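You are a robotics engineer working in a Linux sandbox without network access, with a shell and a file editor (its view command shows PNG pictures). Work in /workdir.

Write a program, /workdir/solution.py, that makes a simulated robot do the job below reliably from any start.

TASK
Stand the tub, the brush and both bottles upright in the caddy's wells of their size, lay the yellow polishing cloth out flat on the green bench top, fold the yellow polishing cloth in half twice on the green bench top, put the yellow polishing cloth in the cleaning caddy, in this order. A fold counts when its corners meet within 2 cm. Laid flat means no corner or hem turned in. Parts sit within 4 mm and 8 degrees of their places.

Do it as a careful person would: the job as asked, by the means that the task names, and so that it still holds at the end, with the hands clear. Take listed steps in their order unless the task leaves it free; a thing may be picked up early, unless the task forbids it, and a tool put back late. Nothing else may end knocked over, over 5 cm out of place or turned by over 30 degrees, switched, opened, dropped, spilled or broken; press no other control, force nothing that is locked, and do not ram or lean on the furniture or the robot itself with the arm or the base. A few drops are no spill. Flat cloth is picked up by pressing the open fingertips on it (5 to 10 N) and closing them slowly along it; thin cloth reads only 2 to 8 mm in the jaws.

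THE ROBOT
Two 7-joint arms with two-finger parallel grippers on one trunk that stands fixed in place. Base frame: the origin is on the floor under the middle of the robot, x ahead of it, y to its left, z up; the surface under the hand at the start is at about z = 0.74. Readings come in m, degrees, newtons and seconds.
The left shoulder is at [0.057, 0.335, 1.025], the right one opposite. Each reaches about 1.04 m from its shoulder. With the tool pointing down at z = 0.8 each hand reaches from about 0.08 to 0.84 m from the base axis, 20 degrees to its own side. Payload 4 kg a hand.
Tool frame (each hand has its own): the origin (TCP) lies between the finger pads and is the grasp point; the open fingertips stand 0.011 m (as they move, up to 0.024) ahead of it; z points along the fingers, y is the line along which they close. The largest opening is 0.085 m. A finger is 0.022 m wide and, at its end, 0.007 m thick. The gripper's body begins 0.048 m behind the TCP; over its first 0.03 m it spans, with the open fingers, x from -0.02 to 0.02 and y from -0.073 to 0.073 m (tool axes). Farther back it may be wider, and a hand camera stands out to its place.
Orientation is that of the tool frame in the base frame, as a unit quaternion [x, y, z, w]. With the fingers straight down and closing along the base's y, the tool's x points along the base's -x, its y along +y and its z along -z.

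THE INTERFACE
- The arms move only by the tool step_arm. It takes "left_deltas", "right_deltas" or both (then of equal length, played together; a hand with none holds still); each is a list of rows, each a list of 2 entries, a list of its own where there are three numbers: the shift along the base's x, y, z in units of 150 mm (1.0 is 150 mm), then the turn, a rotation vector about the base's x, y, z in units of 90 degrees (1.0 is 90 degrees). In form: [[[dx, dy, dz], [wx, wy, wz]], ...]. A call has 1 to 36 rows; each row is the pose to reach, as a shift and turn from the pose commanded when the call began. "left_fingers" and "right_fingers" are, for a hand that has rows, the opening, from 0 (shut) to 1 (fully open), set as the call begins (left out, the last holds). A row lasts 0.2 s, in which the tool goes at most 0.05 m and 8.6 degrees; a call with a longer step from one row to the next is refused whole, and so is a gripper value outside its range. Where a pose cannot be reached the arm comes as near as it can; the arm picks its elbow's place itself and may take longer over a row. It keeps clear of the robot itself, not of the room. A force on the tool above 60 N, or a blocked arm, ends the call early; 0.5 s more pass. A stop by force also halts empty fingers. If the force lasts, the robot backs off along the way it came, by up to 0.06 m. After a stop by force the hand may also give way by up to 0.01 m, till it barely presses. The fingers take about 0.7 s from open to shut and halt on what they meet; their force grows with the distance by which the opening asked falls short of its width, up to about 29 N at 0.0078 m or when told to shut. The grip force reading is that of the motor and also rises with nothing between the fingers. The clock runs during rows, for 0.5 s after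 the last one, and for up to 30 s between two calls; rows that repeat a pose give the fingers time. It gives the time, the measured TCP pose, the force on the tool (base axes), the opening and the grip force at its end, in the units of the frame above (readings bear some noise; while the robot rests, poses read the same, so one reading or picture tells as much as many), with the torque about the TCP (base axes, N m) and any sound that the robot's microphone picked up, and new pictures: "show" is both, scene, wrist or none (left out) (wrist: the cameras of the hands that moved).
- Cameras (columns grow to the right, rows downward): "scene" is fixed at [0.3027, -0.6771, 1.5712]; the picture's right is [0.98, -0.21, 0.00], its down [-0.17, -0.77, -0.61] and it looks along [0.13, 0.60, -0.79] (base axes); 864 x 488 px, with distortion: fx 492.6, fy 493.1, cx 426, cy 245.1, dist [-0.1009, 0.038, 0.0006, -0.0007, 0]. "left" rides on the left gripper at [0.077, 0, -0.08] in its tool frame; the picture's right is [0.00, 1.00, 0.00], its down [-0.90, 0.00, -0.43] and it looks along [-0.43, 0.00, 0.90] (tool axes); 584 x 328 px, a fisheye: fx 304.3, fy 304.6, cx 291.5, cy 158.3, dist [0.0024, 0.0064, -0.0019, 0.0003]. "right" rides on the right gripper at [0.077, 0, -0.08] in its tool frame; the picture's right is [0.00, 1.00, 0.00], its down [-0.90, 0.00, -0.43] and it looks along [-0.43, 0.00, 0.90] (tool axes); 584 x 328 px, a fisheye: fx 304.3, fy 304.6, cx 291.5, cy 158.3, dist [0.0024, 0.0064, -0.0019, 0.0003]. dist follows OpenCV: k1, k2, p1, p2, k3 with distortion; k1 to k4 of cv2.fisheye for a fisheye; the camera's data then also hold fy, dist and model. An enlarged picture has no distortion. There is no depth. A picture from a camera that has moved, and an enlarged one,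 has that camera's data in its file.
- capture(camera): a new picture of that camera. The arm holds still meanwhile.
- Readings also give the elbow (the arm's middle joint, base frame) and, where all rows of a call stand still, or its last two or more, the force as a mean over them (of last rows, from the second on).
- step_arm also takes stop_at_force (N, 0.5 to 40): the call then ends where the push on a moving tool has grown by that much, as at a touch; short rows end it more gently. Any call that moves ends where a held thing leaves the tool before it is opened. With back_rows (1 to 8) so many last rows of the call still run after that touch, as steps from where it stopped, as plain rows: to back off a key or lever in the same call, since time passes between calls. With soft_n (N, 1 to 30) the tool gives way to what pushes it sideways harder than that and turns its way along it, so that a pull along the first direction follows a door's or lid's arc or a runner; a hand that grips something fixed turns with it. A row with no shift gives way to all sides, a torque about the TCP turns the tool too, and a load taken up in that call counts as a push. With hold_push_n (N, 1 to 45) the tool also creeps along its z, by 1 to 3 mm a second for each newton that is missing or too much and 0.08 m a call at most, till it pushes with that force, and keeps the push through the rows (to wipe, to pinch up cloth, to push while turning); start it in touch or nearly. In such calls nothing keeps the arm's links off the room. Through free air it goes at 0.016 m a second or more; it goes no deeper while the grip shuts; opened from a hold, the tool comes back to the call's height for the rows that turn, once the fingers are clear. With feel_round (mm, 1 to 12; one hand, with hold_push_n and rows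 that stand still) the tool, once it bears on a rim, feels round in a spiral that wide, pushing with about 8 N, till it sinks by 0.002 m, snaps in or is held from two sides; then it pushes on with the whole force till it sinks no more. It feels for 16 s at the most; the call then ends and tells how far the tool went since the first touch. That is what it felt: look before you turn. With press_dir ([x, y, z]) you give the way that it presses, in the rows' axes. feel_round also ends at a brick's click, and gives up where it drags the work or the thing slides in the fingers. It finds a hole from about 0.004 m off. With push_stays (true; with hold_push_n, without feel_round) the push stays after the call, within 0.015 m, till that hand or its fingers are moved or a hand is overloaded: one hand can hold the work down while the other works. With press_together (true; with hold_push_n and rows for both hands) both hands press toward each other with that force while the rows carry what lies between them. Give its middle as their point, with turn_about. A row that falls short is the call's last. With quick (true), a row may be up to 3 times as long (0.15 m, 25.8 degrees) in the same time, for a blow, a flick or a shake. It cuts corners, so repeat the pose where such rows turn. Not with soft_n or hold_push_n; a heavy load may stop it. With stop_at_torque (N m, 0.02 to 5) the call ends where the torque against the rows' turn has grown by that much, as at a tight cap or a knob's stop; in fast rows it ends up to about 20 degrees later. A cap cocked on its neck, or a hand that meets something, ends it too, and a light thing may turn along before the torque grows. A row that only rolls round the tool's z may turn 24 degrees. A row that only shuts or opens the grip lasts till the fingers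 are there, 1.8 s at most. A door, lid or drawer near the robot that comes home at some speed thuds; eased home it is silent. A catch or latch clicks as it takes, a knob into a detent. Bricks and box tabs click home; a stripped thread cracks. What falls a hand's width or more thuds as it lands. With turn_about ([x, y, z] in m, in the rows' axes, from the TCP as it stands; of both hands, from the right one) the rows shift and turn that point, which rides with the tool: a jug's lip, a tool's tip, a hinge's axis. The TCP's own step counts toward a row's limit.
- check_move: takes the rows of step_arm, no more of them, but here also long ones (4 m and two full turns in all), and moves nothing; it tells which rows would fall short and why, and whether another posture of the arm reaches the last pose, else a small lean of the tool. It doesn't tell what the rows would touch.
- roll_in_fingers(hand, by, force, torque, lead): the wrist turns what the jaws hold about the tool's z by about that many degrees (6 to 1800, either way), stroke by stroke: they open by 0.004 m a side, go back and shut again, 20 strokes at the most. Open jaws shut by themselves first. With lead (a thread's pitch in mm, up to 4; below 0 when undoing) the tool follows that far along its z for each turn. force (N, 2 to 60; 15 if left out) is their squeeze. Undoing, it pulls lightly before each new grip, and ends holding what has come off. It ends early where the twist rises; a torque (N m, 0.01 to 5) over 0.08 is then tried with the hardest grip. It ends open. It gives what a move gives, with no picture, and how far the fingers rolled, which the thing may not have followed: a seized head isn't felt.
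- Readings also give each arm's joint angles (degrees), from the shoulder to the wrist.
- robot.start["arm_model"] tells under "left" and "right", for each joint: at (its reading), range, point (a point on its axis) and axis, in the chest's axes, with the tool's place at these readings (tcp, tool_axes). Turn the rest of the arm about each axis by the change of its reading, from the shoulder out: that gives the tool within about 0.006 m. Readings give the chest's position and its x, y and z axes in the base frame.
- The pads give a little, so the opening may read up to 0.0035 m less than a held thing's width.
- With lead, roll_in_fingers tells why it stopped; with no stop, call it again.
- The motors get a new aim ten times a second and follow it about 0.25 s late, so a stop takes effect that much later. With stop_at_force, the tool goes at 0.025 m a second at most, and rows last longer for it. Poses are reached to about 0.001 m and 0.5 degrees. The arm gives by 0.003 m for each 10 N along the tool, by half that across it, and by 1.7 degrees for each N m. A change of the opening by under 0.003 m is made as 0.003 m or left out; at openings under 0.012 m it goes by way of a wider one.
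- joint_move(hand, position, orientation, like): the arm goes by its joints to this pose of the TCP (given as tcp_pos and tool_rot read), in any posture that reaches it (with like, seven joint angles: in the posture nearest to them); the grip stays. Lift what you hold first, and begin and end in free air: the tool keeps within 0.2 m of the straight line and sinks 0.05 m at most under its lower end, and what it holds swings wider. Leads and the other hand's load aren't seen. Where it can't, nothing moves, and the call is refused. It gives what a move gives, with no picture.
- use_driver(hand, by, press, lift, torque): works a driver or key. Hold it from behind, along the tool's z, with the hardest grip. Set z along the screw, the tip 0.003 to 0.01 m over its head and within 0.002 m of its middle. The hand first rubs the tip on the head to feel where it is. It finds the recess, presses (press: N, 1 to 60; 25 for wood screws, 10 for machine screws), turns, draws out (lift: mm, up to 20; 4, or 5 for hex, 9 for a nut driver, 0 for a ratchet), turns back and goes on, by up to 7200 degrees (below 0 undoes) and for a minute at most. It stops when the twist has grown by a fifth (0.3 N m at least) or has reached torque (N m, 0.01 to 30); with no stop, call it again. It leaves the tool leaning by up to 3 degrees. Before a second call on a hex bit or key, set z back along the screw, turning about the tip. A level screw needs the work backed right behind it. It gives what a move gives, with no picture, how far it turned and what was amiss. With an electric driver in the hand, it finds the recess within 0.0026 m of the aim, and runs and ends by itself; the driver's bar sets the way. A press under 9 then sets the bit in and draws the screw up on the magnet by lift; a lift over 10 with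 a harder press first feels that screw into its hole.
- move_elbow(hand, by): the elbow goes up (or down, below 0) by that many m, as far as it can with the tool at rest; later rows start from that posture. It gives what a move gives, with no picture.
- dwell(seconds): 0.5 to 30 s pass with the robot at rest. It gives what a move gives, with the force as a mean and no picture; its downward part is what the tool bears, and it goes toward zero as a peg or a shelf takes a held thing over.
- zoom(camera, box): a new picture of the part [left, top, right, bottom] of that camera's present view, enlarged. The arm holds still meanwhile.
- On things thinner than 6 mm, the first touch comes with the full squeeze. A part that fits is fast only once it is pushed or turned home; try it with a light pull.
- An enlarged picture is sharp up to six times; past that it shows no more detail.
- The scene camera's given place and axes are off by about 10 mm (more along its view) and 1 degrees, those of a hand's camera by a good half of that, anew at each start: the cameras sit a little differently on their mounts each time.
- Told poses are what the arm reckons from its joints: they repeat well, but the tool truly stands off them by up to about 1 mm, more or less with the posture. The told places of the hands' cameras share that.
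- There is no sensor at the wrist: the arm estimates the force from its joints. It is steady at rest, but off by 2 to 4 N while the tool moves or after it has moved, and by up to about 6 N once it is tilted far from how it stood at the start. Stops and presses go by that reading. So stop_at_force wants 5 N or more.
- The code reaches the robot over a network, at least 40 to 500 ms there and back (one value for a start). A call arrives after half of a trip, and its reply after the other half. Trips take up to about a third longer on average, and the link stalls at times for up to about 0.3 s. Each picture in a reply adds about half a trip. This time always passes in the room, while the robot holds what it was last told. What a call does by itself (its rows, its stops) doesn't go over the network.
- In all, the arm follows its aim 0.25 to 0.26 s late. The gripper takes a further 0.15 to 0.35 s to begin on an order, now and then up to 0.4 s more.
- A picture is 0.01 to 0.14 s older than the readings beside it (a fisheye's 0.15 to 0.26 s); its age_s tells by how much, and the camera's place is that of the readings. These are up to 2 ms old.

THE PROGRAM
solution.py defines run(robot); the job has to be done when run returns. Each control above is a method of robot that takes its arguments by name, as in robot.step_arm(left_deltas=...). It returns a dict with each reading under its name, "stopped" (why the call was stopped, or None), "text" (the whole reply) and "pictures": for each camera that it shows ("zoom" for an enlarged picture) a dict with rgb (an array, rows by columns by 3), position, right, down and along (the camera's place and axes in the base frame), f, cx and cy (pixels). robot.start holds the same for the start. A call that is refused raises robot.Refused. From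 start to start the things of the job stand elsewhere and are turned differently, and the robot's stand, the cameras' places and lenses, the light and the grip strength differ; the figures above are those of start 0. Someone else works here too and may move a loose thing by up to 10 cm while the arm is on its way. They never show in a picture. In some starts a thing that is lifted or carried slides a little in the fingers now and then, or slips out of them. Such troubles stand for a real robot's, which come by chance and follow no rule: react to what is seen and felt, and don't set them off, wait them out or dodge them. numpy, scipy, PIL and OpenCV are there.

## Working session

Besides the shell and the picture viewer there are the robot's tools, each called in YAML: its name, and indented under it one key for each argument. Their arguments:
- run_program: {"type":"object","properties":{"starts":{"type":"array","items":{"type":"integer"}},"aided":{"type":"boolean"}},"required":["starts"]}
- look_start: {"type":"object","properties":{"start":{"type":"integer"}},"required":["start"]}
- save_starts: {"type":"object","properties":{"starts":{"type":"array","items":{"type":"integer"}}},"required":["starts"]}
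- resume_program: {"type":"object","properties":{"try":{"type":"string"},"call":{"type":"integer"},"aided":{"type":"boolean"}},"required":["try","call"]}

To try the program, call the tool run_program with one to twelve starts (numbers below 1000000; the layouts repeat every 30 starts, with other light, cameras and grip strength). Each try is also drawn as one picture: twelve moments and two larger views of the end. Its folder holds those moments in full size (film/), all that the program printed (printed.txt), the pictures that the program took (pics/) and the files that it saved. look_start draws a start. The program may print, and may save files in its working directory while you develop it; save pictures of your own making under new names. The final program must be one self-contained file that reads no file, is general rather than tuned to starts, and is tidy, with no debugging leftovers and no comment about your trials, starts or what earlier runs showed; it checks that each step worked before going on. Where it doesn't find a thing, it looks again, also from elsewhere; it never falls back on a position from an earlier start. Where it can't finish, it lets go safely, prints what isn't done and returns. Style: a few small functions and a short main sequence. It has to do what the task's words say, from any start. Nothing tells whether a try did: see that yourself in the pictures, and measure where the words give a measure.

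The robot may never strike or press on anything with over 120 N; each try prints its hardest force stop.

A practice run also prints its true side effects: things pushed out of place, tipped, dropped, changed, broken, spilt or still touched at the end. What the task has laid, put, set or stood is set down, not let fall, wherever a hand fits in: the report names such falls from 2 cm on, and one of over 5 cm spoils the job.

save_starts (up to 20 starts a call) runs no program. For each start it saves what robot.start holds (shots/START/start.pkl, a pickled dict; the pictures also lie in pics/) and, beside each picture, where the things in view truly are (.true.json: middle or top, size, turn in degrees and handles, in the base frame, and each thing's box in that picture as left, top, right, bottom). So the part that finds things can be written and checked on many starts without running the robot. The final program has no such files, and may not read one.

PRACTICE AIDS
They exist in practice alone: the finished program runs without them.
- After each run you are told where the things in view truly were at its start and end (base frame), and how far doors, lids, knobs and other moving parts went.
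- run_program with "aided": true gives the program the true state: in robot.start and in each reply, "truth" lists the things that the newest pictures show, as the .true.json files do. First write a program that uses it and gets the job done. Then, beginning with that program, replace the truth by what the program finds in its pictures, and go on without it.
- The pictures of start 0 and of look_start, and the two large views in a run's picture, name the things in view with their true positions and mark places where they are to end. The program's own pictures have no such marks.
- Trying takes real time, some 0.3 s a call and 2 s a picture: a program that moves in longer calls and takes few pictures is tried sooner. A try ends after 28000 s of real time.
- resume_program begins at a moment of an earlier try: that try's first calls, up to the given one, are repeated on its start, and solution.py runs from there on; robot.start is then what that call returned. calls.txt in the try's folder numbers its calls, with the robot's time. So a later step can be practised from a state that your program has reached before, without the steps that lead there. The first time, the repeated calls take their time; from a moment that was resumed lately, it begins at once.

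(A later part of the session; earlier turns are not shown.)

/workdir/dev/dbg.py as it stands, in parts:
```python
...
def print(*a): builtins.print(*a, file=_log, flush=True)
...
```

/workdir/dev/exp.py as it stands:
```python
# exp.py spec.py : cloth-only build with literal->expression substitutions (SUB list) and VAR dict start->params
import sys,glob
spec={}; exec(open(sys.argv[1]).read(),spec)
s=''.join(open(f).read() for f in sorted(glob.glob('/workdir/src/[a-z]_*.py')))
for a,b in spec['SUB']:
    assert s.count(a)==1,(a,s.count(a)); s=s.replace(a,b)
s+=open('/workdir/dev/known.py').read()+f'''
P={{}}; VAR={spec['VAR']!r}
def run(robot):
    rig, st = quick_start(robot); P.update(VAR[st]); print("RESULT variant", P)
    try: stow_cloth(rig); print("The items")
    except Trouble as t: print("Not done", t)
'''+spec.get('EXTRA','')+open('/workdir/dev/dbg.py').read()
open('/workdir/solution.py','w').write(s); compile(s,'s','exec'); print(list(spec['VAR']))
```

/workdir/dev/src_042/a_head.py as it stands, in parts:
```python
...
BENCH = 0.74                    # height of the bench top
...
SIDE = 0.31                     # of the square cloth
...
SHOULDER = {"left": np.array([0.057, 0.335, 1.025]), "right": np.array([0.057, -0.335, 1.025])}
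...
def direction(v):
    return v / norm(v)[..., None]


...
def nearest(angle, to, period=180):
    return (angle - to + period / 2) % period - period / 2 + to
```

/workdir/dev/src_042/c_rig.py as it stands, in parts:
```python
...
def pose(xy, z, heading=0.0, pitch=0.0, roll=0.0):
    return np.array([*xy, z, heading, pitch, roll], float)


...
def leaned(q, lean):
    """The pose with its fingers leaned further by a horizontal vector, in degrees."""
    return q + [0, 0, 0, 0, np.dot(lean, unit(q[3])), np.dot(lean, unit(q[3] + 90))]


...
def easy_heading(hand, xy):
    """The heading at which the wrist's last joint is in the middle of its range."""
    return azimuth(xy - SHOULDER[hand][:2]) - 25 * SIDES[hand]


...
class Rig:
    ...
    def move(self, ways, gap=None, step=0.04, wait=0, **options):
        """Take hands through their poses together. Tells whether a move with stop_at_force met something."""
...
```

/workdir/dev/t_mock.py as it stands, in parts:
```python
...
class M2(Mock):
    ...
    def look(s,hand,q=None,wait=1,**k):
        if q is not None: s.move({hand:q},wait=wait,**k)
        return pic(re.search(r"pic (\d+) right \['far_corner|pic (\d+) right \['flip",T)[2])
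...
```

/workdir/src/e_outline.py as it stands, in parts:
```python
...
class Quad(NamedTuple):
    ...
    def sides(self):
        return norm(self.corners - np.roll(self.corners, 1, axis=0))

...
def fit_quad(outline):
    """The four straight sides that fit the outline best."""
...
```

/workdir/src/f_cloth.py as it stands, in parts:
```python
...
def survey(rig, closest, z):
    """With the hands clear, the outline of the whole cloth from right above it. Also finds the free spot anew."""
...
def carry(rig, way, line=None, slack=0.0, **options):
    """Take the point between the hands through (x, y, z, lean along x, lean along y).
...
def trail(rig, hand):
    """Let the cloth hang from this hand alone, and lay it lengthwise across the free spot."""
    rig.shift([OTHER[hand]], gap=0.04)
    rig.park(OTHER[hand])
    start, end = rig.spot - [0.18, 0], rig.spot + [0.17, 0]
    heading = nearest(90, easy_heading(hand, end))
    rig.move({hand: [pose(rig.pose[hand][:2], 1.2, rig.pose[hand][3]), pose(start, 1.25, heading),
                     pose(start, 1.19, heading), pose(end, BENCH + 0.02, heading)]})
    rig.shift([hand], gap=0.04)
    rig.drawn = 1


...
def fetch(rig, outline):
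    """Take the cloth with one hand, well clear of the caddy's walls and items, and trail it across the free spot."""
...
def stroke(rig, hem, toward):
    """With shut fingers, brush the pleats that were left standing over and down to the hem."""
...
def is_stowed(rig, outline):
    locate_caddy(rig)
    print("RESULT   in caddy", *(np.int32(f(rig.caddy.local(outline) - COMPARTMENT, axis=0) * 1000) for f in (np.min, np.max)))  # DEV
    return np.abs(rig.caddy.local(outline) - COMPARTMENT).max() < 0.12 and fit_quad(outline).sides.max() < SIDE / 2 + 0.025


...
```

```bash
cd /workdir && cat dev/t_f6.py; python3 dev/t_f6.py 047 048; python3 dev/t_f5.py 047 048; cat dev/t_st.py; python3 dev/t_st.py 048
```

```text
# flip: error budget. all in the strip frame (a, v), mm
import re,glob,sys,numpy as np
R=[]
for r in sys.argv[1:]:
  for d in sorted(glob.glob(f'/workdir/runs/{r}_start*'),key=lambda d:int(d.split('start')[1])):
    T=open(d+'/log.txt').read(); m=re.search(r"\['pinch', 'fold_again'\]",T)
    if not m: continue
    pics=lambda s:[np.array(eval(x)) for x in re.findall(r"pic \d+ \w+ \[.*?\] (\[\[.*?\]\])",s)]
    C=pics(T[:m.start()])[-1]; rest=T[m.start():]
    a=C[0]+C[3]-C[1]-C[2]; a[2]=0; a/=np.linalg.norm(a); v=np.array([-a[1],a[0],0]); B=np.array([a,v]).T
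    hands=lambda key:[np.array([x[0].split(),x[1].split()],float) for x in re.findall(key+r" s \| l \[(.*?)\] .*\| r \[(.*?)\]",rest)]
    Hp=hands(r"\['pinch', 'fold_again'\]"); Hc=hands(r"\['carry', 'fold_again'\]")
    i=rest.find("['far_corner'"); M=pics(rest[rest.rfind('#',0,i):])[0]; j=rest.find("['stroke'"); S=pics(rest[i:j]); E=pics(rest[j:])[0]
    f=lambda x:'%4d%4d'%tuple(np.round(1000*x@B)); bot=lambda X:(X[0]+X[3])/2; top=lambda X:(X[1]+X[2])/2; H=Hc[1][1]
    g=re.findall(r"\['carry', 'fold_again'\] s .*?g([\d.]+)/.*g([\d.]+)/",rest)[0]
    print(f"{d.split('/')[-1].replace('start',''):7s} g{g[0]:>4},{g[1]:>4} pinch-c1{f(Hp[0][1]-C[1])} |mid c1-H{f(M[1]-Hc[0][1])}{1000*(M[1]-Hc[0][1])[2]+24:4.0f} c2-H{f(M[2]-Hc[0][1])}{1000*(M[2]-Hc[0][1])[2]+24:4.0f} |H-bot{f(H-bot(M))} |pre c1-H{f(S[-1][1]-H) if S else ''} |c1-H{f(E[1]-H)} c2-H{f(E[2]-H)} bot moved{f(bot(E)-bot(M))} |t-b{f(top(E)-bot(E))}")
047_3   g 9.6, 3.2 pinch-c1  13  12 |mid c1-H   0  -4  15 c2-H   0  -9  -1 |H-bot -38  13 |pre c1-H |c1-H  47 -12 c2-H  46 -11 bot moved   2   0 |t-b   7   2
047_4   g 6.3, 3.5 pinch-c1  11  11 |mid c1-H  -1 -12   3 c2-H  -1  -8   2 |H-bot -32  14 |pre c1-H |c1-H  49 -11 c2-H  47  -9 bot moved   2  -1 |t-b  14   5
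047_8   g 4.8, 5.6 pinch-c1  16  14 |mid c1-H  -2 -15   4 c2-H  -2 -11  -2 |H-bot -37  11 |pre c1-H |c1-H  44 -15 c2-H  46 -13 bot moved   3  -3 |t-b   6   0
047_10  g 7.6, 3.2 pinch-c1  17  17 |mid c1-H  -1 -17   3 c2-H -10  -5  -8 |H-bot -37  12 |pre c1-H |c1-H  30 -18 c2-H  15 -16 bot moved   0  -2 |t-b -14  -3
047_11  g11.2, 3.2 pinch-c1  11  12 |mid c1-H  -1  -1  13 c2-H  -1  -8  -2 |H-bot -36  12 |pre c1-H |c1-H  47 -13 c2-H -36  -1 bot moved  -1  -4 |t-b -30   9
047_13  g 6.3,10.5 pinch-c1  14  16 |mid c1-H  -4 -14   6 c2-H  -7 -15  -3 |H-bot -41  11 |pre c1-H |c1-H  39 -13 c2-H  34 -13 bot moved   0  -1 |t-b  -5  -1
047_14  g12.1, 6.5 pinch-c1  15  13 |mid c1-H  -2 -15   3 c2-H  -3  -8  -3 |H-bot -37  13 |pre c1-H |c1-H  37 -15 c2-H  31  -8 bot moved   0   0 |t-b  -4   2
047_16  g 4.9, 3.0 pinch-c1  16  15 |mid c1-H  -1 -15  -1 c2-H   0  -9  -3 |H-bot -39  15 |pre c1-H |c1-H  52 -14 c2-H  50  -8 bot moved  10   1 |t-b   3   3
047_17  g 6.7, 2.8 pinch-c1  17  15 |mid c1-H   0 -17   2 c2-H -25   1  -7 |H-bot -38  13 |pre c1-H |c1-H  36 -14 c2-H  28 -11 bot moved   0  -1 |t-b  -5   1
047_23  g 6.3,10.1 pinch-c1  11  17 |mid c1-H  -5 -16  12 c2-H  -6 -18  -2 |H-bot -39  13 |pre c1-H |c1-H  38 -15 c2-H  32 -17 bot moved   0  -1 |t-b  -4  -2
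047_24  g 4.0, 4.0 pinch-c1  15  10 |mid c1-H  -1  -8   6 c2-H  -2  -3  -2 |H-bot -39   9 |pre c1-H |c1-H  46 -12 c2-H  42  -2 bot moved   3  -7 |t-b   2   9
048_3   g 5.6, 4.8 pinch-c1  13  14 |mid c1-H  -1 -14   5 c2-H  -1 -11  -0 |H-bot -38  12 |pre c1-H  32 -14 |c1-H  40 -15 c2-H  42 -10 bot moved   4  -2 |t-b  -2   2
048_4   g 4.9, 3.2 pinch-c1  12  11 |mid c1-H   0  -2  19 c2-H  -1  -5  10 |H-bot -33  14 |pre c1-H  40  -1 |c1-H  50  -6 c2-H  47  -7 bot moved   2  -1 |t-b  13   9
048_8   g 4.8, 2.4 pinch-c1  13  14 |mid c1-H   0 -14   1 c2-H  -1 -11  -3 |H-bot -37  12 |pre c1-H  35 -14 |c1-H  47 -14 c2-H  43 -12 bot moved   2  -1 |t-b   6  -1
048_9   g 5.2, 3.7 pinch-c1  16  13 |mid c1-H  -1 -13   1 c2-H  -2  -9  -2 |H-bot -37  13 |pre c1-H  36 -10 |c1-H  46 -11 c2-H  41  -8 bot moved   2  -1 |t-b   5   4
048_10  g 4.4, 5.6 pinch-c1  16  15 |mid c1-H  -2 -16   4 c2-H  -3 -11  -1 |H-bot -35  10 |pre c1-H  34 -13 |c1-H  47 -14 c2-H  47 -12 bot moved   4  -5 |t-b   7   2
048_11  g 4.8, 7.2 pinch-c1  11  11 |mid c1-H  -3 -10   1 c2-H  -3  -4  -2 |H-bot -37  11 |pre c1-H  31 -11 |c1-H  40 -13 c2-H  35  -6 bot moved   0   0 |t-b   1   2
048_13  g 5.9,11.2 pinch-c1  13  14 |mid c1-H  -5 -12   8 c2-H -85  73 -42 |H-bot -39  12 |pre c1-H  37 -15 |c1-H  38 -15 c2-H  33 -15 bot moved   0   0 |t-b  -4  -2
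048_14  g 3.6,10.0 pinch-c1  16  14 |mid c1-H  -4  -7   4 c2-H -53  26 -30 |H-bot -37  15 |pre c1-H  30  -1 |c1-H  39  -6 c2-H  26   2 bot moved   1  -2 |t-b  -5  15
048_16  g 6.1, 8.4 pinch-c1  15  14 |mid c1-H  -4 -14   9 c2-H  -1 -12   1 |H-bot -36  15 |pre c1-H  36 -16 |c1-H  47 -16 c2-H  50 -13 bot moved   4  -1 |t-b   8   1
048_17  g 6.4, 7.3 pinch-c1  12  13 |mid c1-H  -3  -2  14 c2-H  -3 -16   1 |H-bot -35  19 |pre c1-H  31  -8 |c1-H  40 -16 c2-H  46 -15 bot moved   1  -1 |t-b   7   5
048_23  g 5.3, 4.9 pinch-c1  13  17 |mid c1-H  -2 -14   7 c2-H  -1 -16  -0 |H-bot -39  12 |pre c1-H  33 -17 |c1-H  41 -17 c2-H  36 -18 bot moved   2   0 |t-b  -2  -5
048_24  g 5.2, 7.6 pinch-c1  14  11 |mid c1-H  -3 -10   6 c2-H  -3  -8  -0 |H-bot -31  16 |pre c1-H  33 -10 |c1-H  47 -10 c2-H  45  -6 bot moved   2  -1 |t-b  12   9
047_3    g 9.6, 3.2 c0-c3   6  -2 ->   3  -4 shift  -2  -2 |mid c2-c1  -1  -4 |end c0-c3   2  -5 c2-c1  -1   1 top-bot   7   2 z 11 12 max 13 push:18,anchor:0
047_4    g 6.3, 3.5 c0-c3   2  -7 ->   2  -6 shift  -2  -2 |mid c2-c1   0   4 |end c0-c3   3  -4 c2-c1  -2   2 top-bot  14   5 z 10 11 max 19 push:10,anchor:1
047_8    g 4.8, 5.6 c0-c3   5  -3 ->   5  -5 shift  -3  -1 |mid c2-c1   0   4 |end c0-c3   4  -5 c2-c1   2   2 top-bot   6   0 z 11 13 max 15 push:14,anchor:1
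047_10   g 7.6, 3.2 c0-c3   8  -7 ->   6  -6 shift  -2  -1 |mid c2-c1  -9  13 |end c0-c3   6  -8 c2-c1 -16   2 top-bot -14  -3 z 18 12 max 26 push:10,anchor:1
047_11   g11.2, 3.2 c0-c3   4  -4 ->   3  -4 shift  -5  -3 |mid c2-c1  -1  -7 |end c0-c3   2  -3 c2-c1 -83  13 top-bot -30   9 z 12  8 max 84 push:18,anchor:0
047_13   g 6.3,10.5 c0-c3   3  -6 ->   3  -6 shift  -3   1 |mid c2-c1  -3  -1 |end c0-c3   3  -6 c2-c1  -5   0 top-bot  -5  -1 z 13 13 max 12 push:18,anchor:0
047_14   g12.1, 6.5 c0-c3   4  -5 ->   3  -4 shift  -2  -3 |mid c2-c1   0   6 |end c0-c3   3  -5 c2-c1  -6   6 top-bot  -4   2 z 14 16 max 15 push:14,anchor:1
047_16   g 4.9, 3.0 c0-c3   7  -4 ->   4  -6 shift  -2  -2 |mid c2-c1   0   5 |end c0-c3   4  -7 c2-c1  -2   7 top-bot   3   3 z 12 13 max 12 push:10,anchor:1
047_17   g 6.7, 2.8 c0-c3   5  -6 ->   4  -6 shift  -2  -2 |mid c2-c1 -25  18 |end c0-c3   6  -6 c2-c1  -8   4 top-bot  -5   1 z 16 11 max 15 push:10,anchor:1
047_23   g 6.3,10.1 c0-c3   4  -4 ->   3  -3 shift  -1   1 |mid c2-c1  -1  -3 |end c0-c3   3  -5 c2-c1  -6  -2 top-bot  -4  -2 z 12 14 max 15 push:14,anchor:1
047_24   g 4.0, 4.0 c0-c3   4  -5 ->  -1  -9 shift  -9  -8 |mid c2-c1  -1   5 |end c0-c3  -3 -11 c2-c1  -4  10 top-bot   2   9 z 16 15 max 24 push:18,anchor:0
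048_3    g 5.6, 4.8 c0-c3   4  -5 ->   4  -4 shift -19 -10 |mid c2-c1   0   3 |end c0-c3   3  -5 c2-c1   1   5 top-bot  -2   2 z 13 14 max 11 gap:0.085,depth:0.049,d:0.01
048_4    g 4.9, 3.2 c0-c3   3  -6 ->   3  -5 shift -18  -7 |mid c2-c1  -1  -4 |end c0-c3   4  -5 c2-c1  -3  -1 top-bot  13   9 z  6 12 max 19 gap:0.07,depth:0.0295,d:-0.012
048_8    g 4.8, 2.4 c0-c3   8  -4 ->   6  -4 shift -15  -3 |mid c2-c1  -1   4 |end c0-c3   7  -5 c2-c1  -4   3 top-bot   6  -1 z 14 13 max 18 gap:0.085,depth:0.042,d:0.006
048_9    g 5.2, 3.7 c0-c3   5  -5 ->   4  -4 shift -14  -4 |mid c2-c1   0   4 |end c0-c3   4  -5 c2-c1  -5   3 top-bot   5   4 z 14 13 max 16 gap:0.085,depth:0.042,d:0.006
048_10   g 4.4, 5.6 c0-c3   8 -14 ->   7 -11 shift -21  13 |mid c2-c1  -1   5 |end c0-c3   5 -14 c2-c1   0   2 top-bot   7   2 z 12 13 max 16 gap:0.07,depth:0.0295,d:-0.012
048_11   g 4.8, 7.2 c0-c3   1  -7 ->   1  -5 shift -17   0 |mid c2-c1   0   6 |end c0-c3  -1  -7 c2-c1  -4   7 top-bot   1   2 z 12 16 max 16 gap:0.085,depth:0.049,d:0.01
048_13   g 5.9,11.2 c0-c3   3  -6 ->   2  -5 shift -14  -2 |mid c2-c1 -80  85 |end c0-c3   2  -6 c2-c1  -5   0 top-bot  -4  -2 z 13 13 max 13 gap:0.085,depth:0.049,d:0.01
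048_14   g 3.6,10.0 c0-c3   4  -4 ->   1  -4 shift -15   0 |mid c2-c1 -49  33 |end c0-c3   2  -5 c2-c1 -14   8 top-bot  -5  15 z 15  8 max 25 gap:0.085,depth:0.042,d:0.006
048_16   g 6.1, 8.4 c0-c3   7  -7 ->   5  -7 shift -14  -4 |mid c2-c1   3   2 |end c0-c3   5  -7 c2-c1   3   3 top-bot   8   1 z  9 13 max 17 gap:0.07,depth:0.0295,d:-0.012
048_17   g 6.4, 7.3 c0-c3   4  -1 ->   1  -1 shift -13  -5 |mid c2-c1   0 -15 |end c0-c3   2   0 c2-c1   6   1 top-bot   7   5 z  9 13 max 17 gap:0.07,depth:0.0295,d:-0.012
048_23   g 5.3, 4.9 c0-c3   4  -5 ->   3  -4 shift -15  -3 |mid c2-c1   1  -2 |end c0-c3   4  -6 c2-c1  -5  -1 top-bot  -2  -5 z 11 14 max 15 gap:0.085,depth:0.042,d:0.006
048_24   g 5.2, 7.6 c0-c3   3  -6 ->   2  -5 shift -15  -4 |mid c2-c1   1   1 |end c0-c3   1  -4 c2-c1  -3   4 top-bot  12   9 z 12 12 max 19 gap:0.085,depth:0.049,d:0.01
# corner trace during the stow relative to the right hand's fingertips, in the caddy frame (far, left, up); order c0(bottom outer) c3 c2 c1
import re,glob,sys,numpy as np
for d in sorted(glob.glob(f'/workdir/runs/{sys.argv[1]}_start*'),key=lambda d:int(d.split('start')[1])):
    if len(sys.argv)>2 and sys.argv[2]!='*' and d.split('start')[1] not in sys.argv[2].split(','): continue
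    T=open(d+'/log.txt').read(); i=max(T.rfind('RESULT after 4'),T.rfind('f2 done'))
    if i<0 or 'hem_stow' in T: continue
    print('==',d.split('start')[1],*re.findall(r'RESULT variant (.*)',T)); H=None; last=None
    for l in T[T.rfind(' pic ',0,i)-5:].split('\n'):
        m=re.search(r"\| l \[(.*?)\] F(\[.*?\]) (g\S+).*\| r \[(.*?)\] F(\[.*?\]) (g\S+)",l)
        if m: H=np.array(m[4].split(),float); g=(m[3],m[6])
        m=re.search(r"pic \d+ \w+ \['(\w+)'.*?(\[\[.*?\]\])",l)
        if m:
            C=np.array(eval(m[2]))[[0,3,2,1]]
            if last is not None and np.abs(C-last).max()<.0015: continue
            last=C; o=H-[0,0,.024] if H is not None else C.mean(0)*[1,1,0]+[0,0,.74]; D=np.int32(np.round(1000*(C-o)))
            print('  ',m[1].ljust(12),'x',D[:,0],'y',D[:,1],'dz',D[:,2],'z',np.int32(np.round(1000*(C[:,2]-.74))),'max %d'%(1000*max(np.linalg.norm(p-q) for p in C for q in C)),g if H is not None else '')
== 3 {'gap': 0.085, 'depth': 0.049, 'd': 0.01}
   search       x [ 1  0  1 -2] y [-4  2  3 -1] dz [ 5  3 14 13] z [ 5  3 14 13] max 11 
   stow         x [63 62 48 59] y [-46 -40 -39 -43] dz [-1 -3  9  7] z [ 7  5 17 15] max 19 ('g10.3/24', 'g8.4/26')
   stow         x [19 17 37 28] y [ -4   0 -19  -9] dz [-76 -75 -51 -66] z [ 82  83 107  92] max 36 ('g10.0/23', 'g8.4/27')
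   stow         x [77 46 66 73] y [-22  -2 -27 -21] dz [  8 -11   4  11] z [26  7 22 29] max 41 ('g10.0/24', 'g8.4/27')
   search       x [127  96 119 125] y [-21  -4 -26 -21] dz [-165 -184 -172 -163] z [24  5 17 26] max 40 ('g40.0/0', 'g40.4/0')
== 4 {'gap': 0.07, 'depth': 0.0295, 'd': -0.012}
   search       x [-7 -9  6  9] y [-5  1  2  2] dz [ 3  1 12  6] z [ 3  1 12  6] max 18 
   stow         x [82 80 83 96] y [-51 -48 -43 -42] dz [ -8 -10   7   0] z [ 3  1 18 11] max 19 ('g5.9/25', 'g5.3/33')
   stow         x [ 9  8 17 12] y [-22 -17  -8   2] dz [ -98 -102  -92 -109] z [60 56 66 49] max 26 ('g5.9/25', 'g5.3/32')
   stow         x [86 88 86 97] y [-39 -33 -15  -9] dz [ 1  0 14 15] z [16 15 29 30] max 34 ('g5.9/26', 'g5.3/33')
   search       x [138 140 137 147] y [-37 -33 -14  -7] dz [-173 -175 -160 -158] z [16 14 29 31] max 34 ('g39.9/0', 'g39.9/0')
== 8 {'gap': 0.085, 'depth': 0.042, 'd': 0.006}
   search       x [ 0 -5  1  4] y [-2  5  1 -3] dz [ 3  1 13 14] z [ 3  1 13 14] max 17 
   stow         x [61 57 59 63] y [-46 -39 -46 -46] dz [-6 -8  5  7] z [ 3  1 14 16] max 17 ('g7.2/31', 'g10.8/39')
   stow         x [19 19 35 39] y [ -6  -1 -17 -10] dz [-82 -77 -67 -75] z [75 80 90 82] max 24 ('g7.2/31', 'g10.8/38')
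   stow         x [82 79 75 80] y [-17 -13 -21 -16] dz [-2 -7  7  7] z [18 13 27 27] max 16 ('g7.2/30', 'g10.8/39')
   search       x [132 130 128 132] y [-15 -11 -19 -15] dz [-172 -176 -164 -163] z [17 13 24 25] max 13 ('g40.4/0', 'g39.6/0')
== 9 {'gap': 0.085, 'depth': 0.042, 'd': 0.006}
   search       x [-2 -4  1  5] y [-4  2  4 -1] dz [ 3  1 13 14] z [ 3  1 13 14] max 16 
   stow         x [68 67 68 75] y [-47 -42 -40 -43] dz [-5 -7  3  7] z [ 3  1 11 15] max 16 ('g5.2/35', 'g6.3/22')
   stow         x [  9 -11  29  31] y [ -7  -1 -11 -11] dz [-92 -90 -70 -86] z [66 68 88 72] max 45 ('g5.2/34', 'g6.3/22')
   stow         x [78 78 70 72] y [-23 -19 -20 -20] dz [16 11 12 24] z [31 26 27 39] max 14 ('g5.2/35', 'g6.3/22')
   search       x [128 130 124 126] y [-22 -17 -19 -19] dz [-159 -165 -164 -152] z [30 24 25 37] max 13 ('g40.0/0', 'g40.3/0')
== 10 {'gap': 0.07, 'depth': 0.0295, 'd': -0.012}
   search       x [-4 -4  4  3] y [-7  8  1 -1] dz [ 1  1 13 12] z [ 1  1 13 12] max 16 
   stow         x [89 88 87 95] y [-54 -41 -48 -48] dz [-7 -7  1  6] z [ 1  1  9 14] max 16 ('g7.6/22', 'g11.2/22')
   stow         x [ 7  4 23 26] y [-18  -7 -18  -9] dz [-109 -110  -90 -106] z [49 48 68 52] max 29 ('g6.4/18', 'g10.4/20')
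   stow         x [96 96 93 93] y [-22 -11 -18  -9] dz [ 5  2  9 19] z [24 21 28 38] max 19 ('g6.4/18', 'g10.4/20')
== 11 {'gap': 0.085, 'depth': 0.049, 'd': 0.01}
   search       x [-2  1  0  2] y [-4  2  5 -3] dz [ 3  2 16 12] z [ 3  2 16 12] max 15 
   stow         x [60 62 60 62] y [-43 -38 -36 -42] dz [ 0 -1 11  9] z [ 3  2 14 12] max 13 ('g8.4/23', 'g22.3/4')
   stow         x [24 19 43 40] y [-7 -4 -8 -7] dz [-73 -80 -54 -69] z [78 71 97 82] max 35 ('g8.4/23', 'g12.7/19')
   stow         x [79 81 73 79] y [-23 -16 -19 -18] dz [-6 -1 -2  2] z [15 20 19 23] max 9 ('g8.4/23', 'g12.7/20')
== 13 {'gap': 0.085, 'depth': 0.049, 'd': 0.01}
   search       x [ 2  2 -5  0] y [-3  4  1 -2] dz [ 4  3 13 13] z [ 4  3 13 13] max 12 
   stow         x [70 69 53 67] y [-46 -41 -43 -45] dz [-4 -5  3  4] z [ 5  4 12 13] max 18 ('g10.1/19', 'g11.5/21')
   stow         x [ 7  5 20 16] y [-11 -11 -16 -10] dz [-83 -82 -59 -80] z [ 76  77 100  79] max 27 ('g10.1/18', 'g11.2/20')
   stow         x [73 73 61 70] y [-26 -22 -31 -25] dz [ 7  4  3 11] z [22 19 18 26] max 15 ('g10.1/18', 'g11.2/20')
   search       x [123 123 111 121] y [-25 -22 -30 -25] dz [-170 -172 -173 -166] z [19 17 16 23] max 14 ('g39.9/0', 'g40.3/0')
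== 14 {'gap': 0.085, 'depth': 0.042, 'd': 0.006}
   search       x [ 0  0 -5  5] y [-10  -5  14   2] dz [ 3  2  8 15] z [ 3  2  8 15] max 25 
   stow         x [64 65 54 69] y [-53 -49 -33 -44] dz [-2 -3  0  6] z [ 6  5  8 14] max 22 ('g8.3/16', 'g13.6/20')
   stow         x [-3 -9 10  8] y [-13 -11 -11 -12] dz [-83 -83 -56 -79] z [ 76  76 103  80] max 33 ('g8.0/16', 'g13.3/20')
   stow         x [75 76 62 77] y [-38 -26 -22 -24] dz [-3 -1  2 14] z [12 14 17 29] max 22 ('g8.0/16', 'g13.3/19')
   search       x [125 125 115 126] y [-37 -25 -21 -23] dz [-176 -174 -174 -160] z [14 16 16 30] max 21 ('g39.9/0', 'g39.9/0')
== 16 {'gap': 0.07, 'depth': 0.0295, 'd': -0.012}
   search       x [-2 -5  6  2] y [-3  5  0 -2] dz [ 2  1 13  9] z [ 2  1 13  9] max 17 
   stow         x [80 78 87 85] y [-49 -41 -46 -47] dz [-5 -7  4  2] z [ 3  1 12 10] max 15 ('g7.6/29', 'g6.8/20')
   stow         x [18  5 27 25] y [-11  -8 -17 -16] dz [-96 -93 -90 -91] z [63 66 69 68] max 23 ('g7.2/27', 'g6.5/19')
   stow         x [92 88 91 92] y [-23 -15 -19 -21] dz [ 3 -7  8  7] z [18  8 23 22] max 15 ('g7.2/27', 'g6.5/20')
== 17 {'gap': 0.07, 'depth': 0.0295, 'd': -0.012}
   search       x [-3 -5  7  1] y [-2 -1  1  2] dz [ 2  1 13  9] z [ 2  1 13  9] max 17 
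   stow         x [86 85 87 87] y [-51 -49 -49 -47] dz [-5 -7  7  4] z [ 3  1 15 12] max 14 ('g4.5/25', 'g10.4/28')
   stow         x [34 32 43 43] y [-17 -12 -17 -10] dz [-93 -95 -85 -89] z [63 61 71 67] max 15 ('g4.5/25', 'g6.4/13')
   stow         x [100 101  95  96] y [-23 -20 -21 -18] dz [-5 -6  5  4] z [14 13 24 23] max 12 ('g4.5/24', 'g6.4/13')
== 23 {'gap': 0.085, 'depth': 0.042, 'd': 0.006}
   search       x [ 3  1 -4  1] y [-2  6 -2 -3] dz [ 4  2 14 11] z [ 4  2 14 11] max 14 
   stow         x [84 81 67 81] y [-43 -37 -46 -44] dz [-3 -5  5  4] z [ 5  3 13 12] max 19 ('g7.7/21', 'g10.5/37')
   stow         x [15 14 36 32] y [  7   5 -14   0] dz [-96 -94 -70 -90] z [62 64 88 68] max 39 ('g7.7/20', 'g10.9/38')
   stow         x [87 88 84 84] y [ -5  -2 -19  -6] dz [11  7  1 14] z [32 28 22 35] max 18 ('g7.3/20', 'g10.5/38')
   search       x [137 138 135 134] y [ -4  -2 -18  -6] dz [-152 -157 -162 -150] z [33 28 23 35] max 17 ('g40.3/0', 'g40.3/0')
== 24 {'gap': 0.085, 'depth': 0.049, 'd': 0.01}
   search       x [-7 -7  7  8] y [-4  0  5  0] dz [ 3  1 12 12] z [ 3  1 12 12] max 18 
   stow         x [44 48 46 59] y [-48 -46 -43 -45] dz [-6 -5  3 10] z [ 4  5 13 20] max 22 ('g9.6/19', 'g8.0/20')
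   stow         x [13  9 32 34] y [-27 -16 -18 -16] dz [-57 -80 -52 -69] z [102  79 107  90] max 36 ('g9.2/18', 'g8.0/20')
   stow         x [57 70 57 70] y [-36 -25 -30 -26] dz [-7  1  7 16] z [10 18 24 33] max 28 ('g9.2/18', 'g8.0/20')
   search       x [108 120 107 120] y [-31 -21 -22 -19] dz [-184 -174 -174 -166] z [ 6 16 16 24] max 24 ('g40.0/0', 'g40.0/0')
```

```bash
cd /workdir && cat dev/mock.py | head -80; ls dev
```

```text
# kinematic stand-in for the robot: checks row limits and crashes of an experiment, nothing else
import sys,os,pickle,json,glob,numpy as np
from scipy.spatial.transform import Rotation as Rot
class Refused(Exception): pass
class Mock:
    Refused=Refused
    def __init__(s,run):
        st=int(run.split('start')[-1]); s.run=run; s.start=pickle.load(open(f'/workdir/shots/{st%30}/start.pkl','rb')); s.r={k:v for k,v in s.start.items() if k!='pictures'}
        t=json.load(open(glob.glob(f'/workdir/shots/{st%30}/pics/*scene*.true.json')[0])); s.start['truth']=t if isinstance(t,list) else t['things']; s.r['text']=''; s.r['stopped']=None; s.t=0
    def joint_move(s,hand,position,orientation,like=None):
        s.r[hand+'_tcp_pos']=np.array(position); s.r[hand+'_tool_rot']=np.array(orientation); return dict(s.r)
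    def step_arm(s,**k):
        for h in('left','right'):
            if h+'_deltas' not in k: continue
            d=np.array(k[h+'_deltas']); assert 1<=len(d)<=36
            P=np.vstack([[0,0,0],d[:,0]*.15]); Q=Rot.from_rotvec(np.vstack([[0,0,0],d[:,1]*np.pi/2]))
            a=np.linalg.norm(np.diff(P,axis=0),axis=1).max(); b=np.degrees((Q[1:]*Q[:-1].inv()).magnitude()).max()
            if a>.05 or b>8.6: raise Refused(f'{h} {a} {b}')
            s.r[h+'_tcp_pos']=s.r[h+'_tcp_pos']+P[-1]; s.r[h+'_tool_rot']=(Q[-1]*Rot.from_quat(s.r[h+'_tool_rot'])).as_quat(); n=len(d)
        s.t+=n*.2+.5; s.r['t']=round(s.t,1); return dict(s.r)
aft.py
base.py
base2.py
base3.py
build.sh
colstat.py
common.py
corners.py
crop.py
dbg.py
e1.py
e10.py
e11.py
e12.py
e13.py
e14.py
e15.py
e16.py
e17.py
e18.py
e19.py
e2.py
e20.py
e21.py
e22.py
e23.py
e24.py
e25.py
e26.py
e27.py
e28.py
e29.py
e3.py
e4.py
e5.py
e6.py
e7.py
e8.py
e9.py
exp.py
f_cloth_048.py
grips.py
known.py
labels.py
lib.py
lib13.py
mock.py
mounts014.pkl
phs.py
pleat.py
res.sh
sheet.py
src_027
src_028
src_029
src_041
src_042
t2.py
t3.py
t_aim.py
t_aim2.py
t_cal.py
t_cloth.py
t_cn.py
t_exp.py
t_f2.py
t_f3.py
t_f4.py
t_f5.py
t_f6.py
t_fl.py
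t_g.py
t_item.py
t_mock.py
t_off.py
t_pairs.py
t_ph.py
t_port.py
t_q7.py
t_rad.py
t_run.py
t_sp.py
t_st.py
t_tr.py
top.py
x43.py
x44.py
x47.py
x48.py
```

```bash
cd /workdir && python3 - <<'E'
p='src/f_cloth.py'; s=open(p).read()
def R(a,b):
    global s
    assert s.count(a)==1,(a,s.count(a)); s=s.replace(a,b)
R("""    start, end = rig.spot - [0.18, 0], rig.spot + [0.17, 0]
    heading = nearest(90, easy_heading(hand, end))
    rig.move({hand: [pose(rig.pose[hand][:2], 1.2, rig.pose[hand][3]), pose(start, 1.25, heading),
                     pose(start, 1.19, heading), pose(end, BENCH + 0.02, heading)]})
""","""    start, end, held = rig.spot - [0.14, 0], rig.spot + [0.17, 0], rig.pose[hand]
    heading = nearest(90, easy_heading(hand, end))
    high = [leaned(q, 30 * direction(q[:2] - SHOULDER[hand][:2])) for q in (pose(held[:2], 1.2, held[3]), pose(start, 1.2, heading))]
    rig.move({hand: [*high, pose(end, BENCH + 0.02, heading)]})
""")
R("< 0.12 and fit_quad(outline).sides.max() < SIDE / 2 + 0.025","< 0.125 and fit_quad(outline).sides.max() < SIDE / 2 + 0.05")
open(p,'w').write(s)
E
cat > dev/x49.py <<'E'
SUB=[("range(24)","range(8)"),
("push=12, thickness=0.005)","push=12, thickness=0.005)\n    rig.look('right')"),
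("    stroke(rig, end + 0.044","    rig.look('right')\n    stroke(rig, end + 0.044"),
("0.07, 14, 0.009)\n","0.07, 14, 0.009)\n    rig.look('right')\n"),
("    carry(rig, way[2:], step=0.015)\n","    rig.look('right')\n    carry(rig, way[2:], step=0.015)\n"),
("        if last == 5 and is_stowed(rig, outline):\n            return","        if last == 5:\n            print('RESULT stowed', is_stowed(rig, outline))\n            if P['fetch']: fetch(rig, outline); survey(rig, .58, BENCH)\n            return")]
S=[1,2,5,6,7,12,15,18,19,20,21,22]
VAR={s:dict(fetch=k%2) for k,s in enumerate(S)}
E
python3 dev/exp.py dev/x49.py && python3 dev/t_mock.py | tail -5
```

```text
[1, 2, 5, 6, 7, 12, 15, 18, 19, 20, 21, 22]
t 116
RESULT after 5 0 [167 132 161 150] [2 5 9 3] 
RESULT   in caddy [-36 -87] [109  89]
RESULT   pinched [0.003]
RESULT   pinched [0.003]
```

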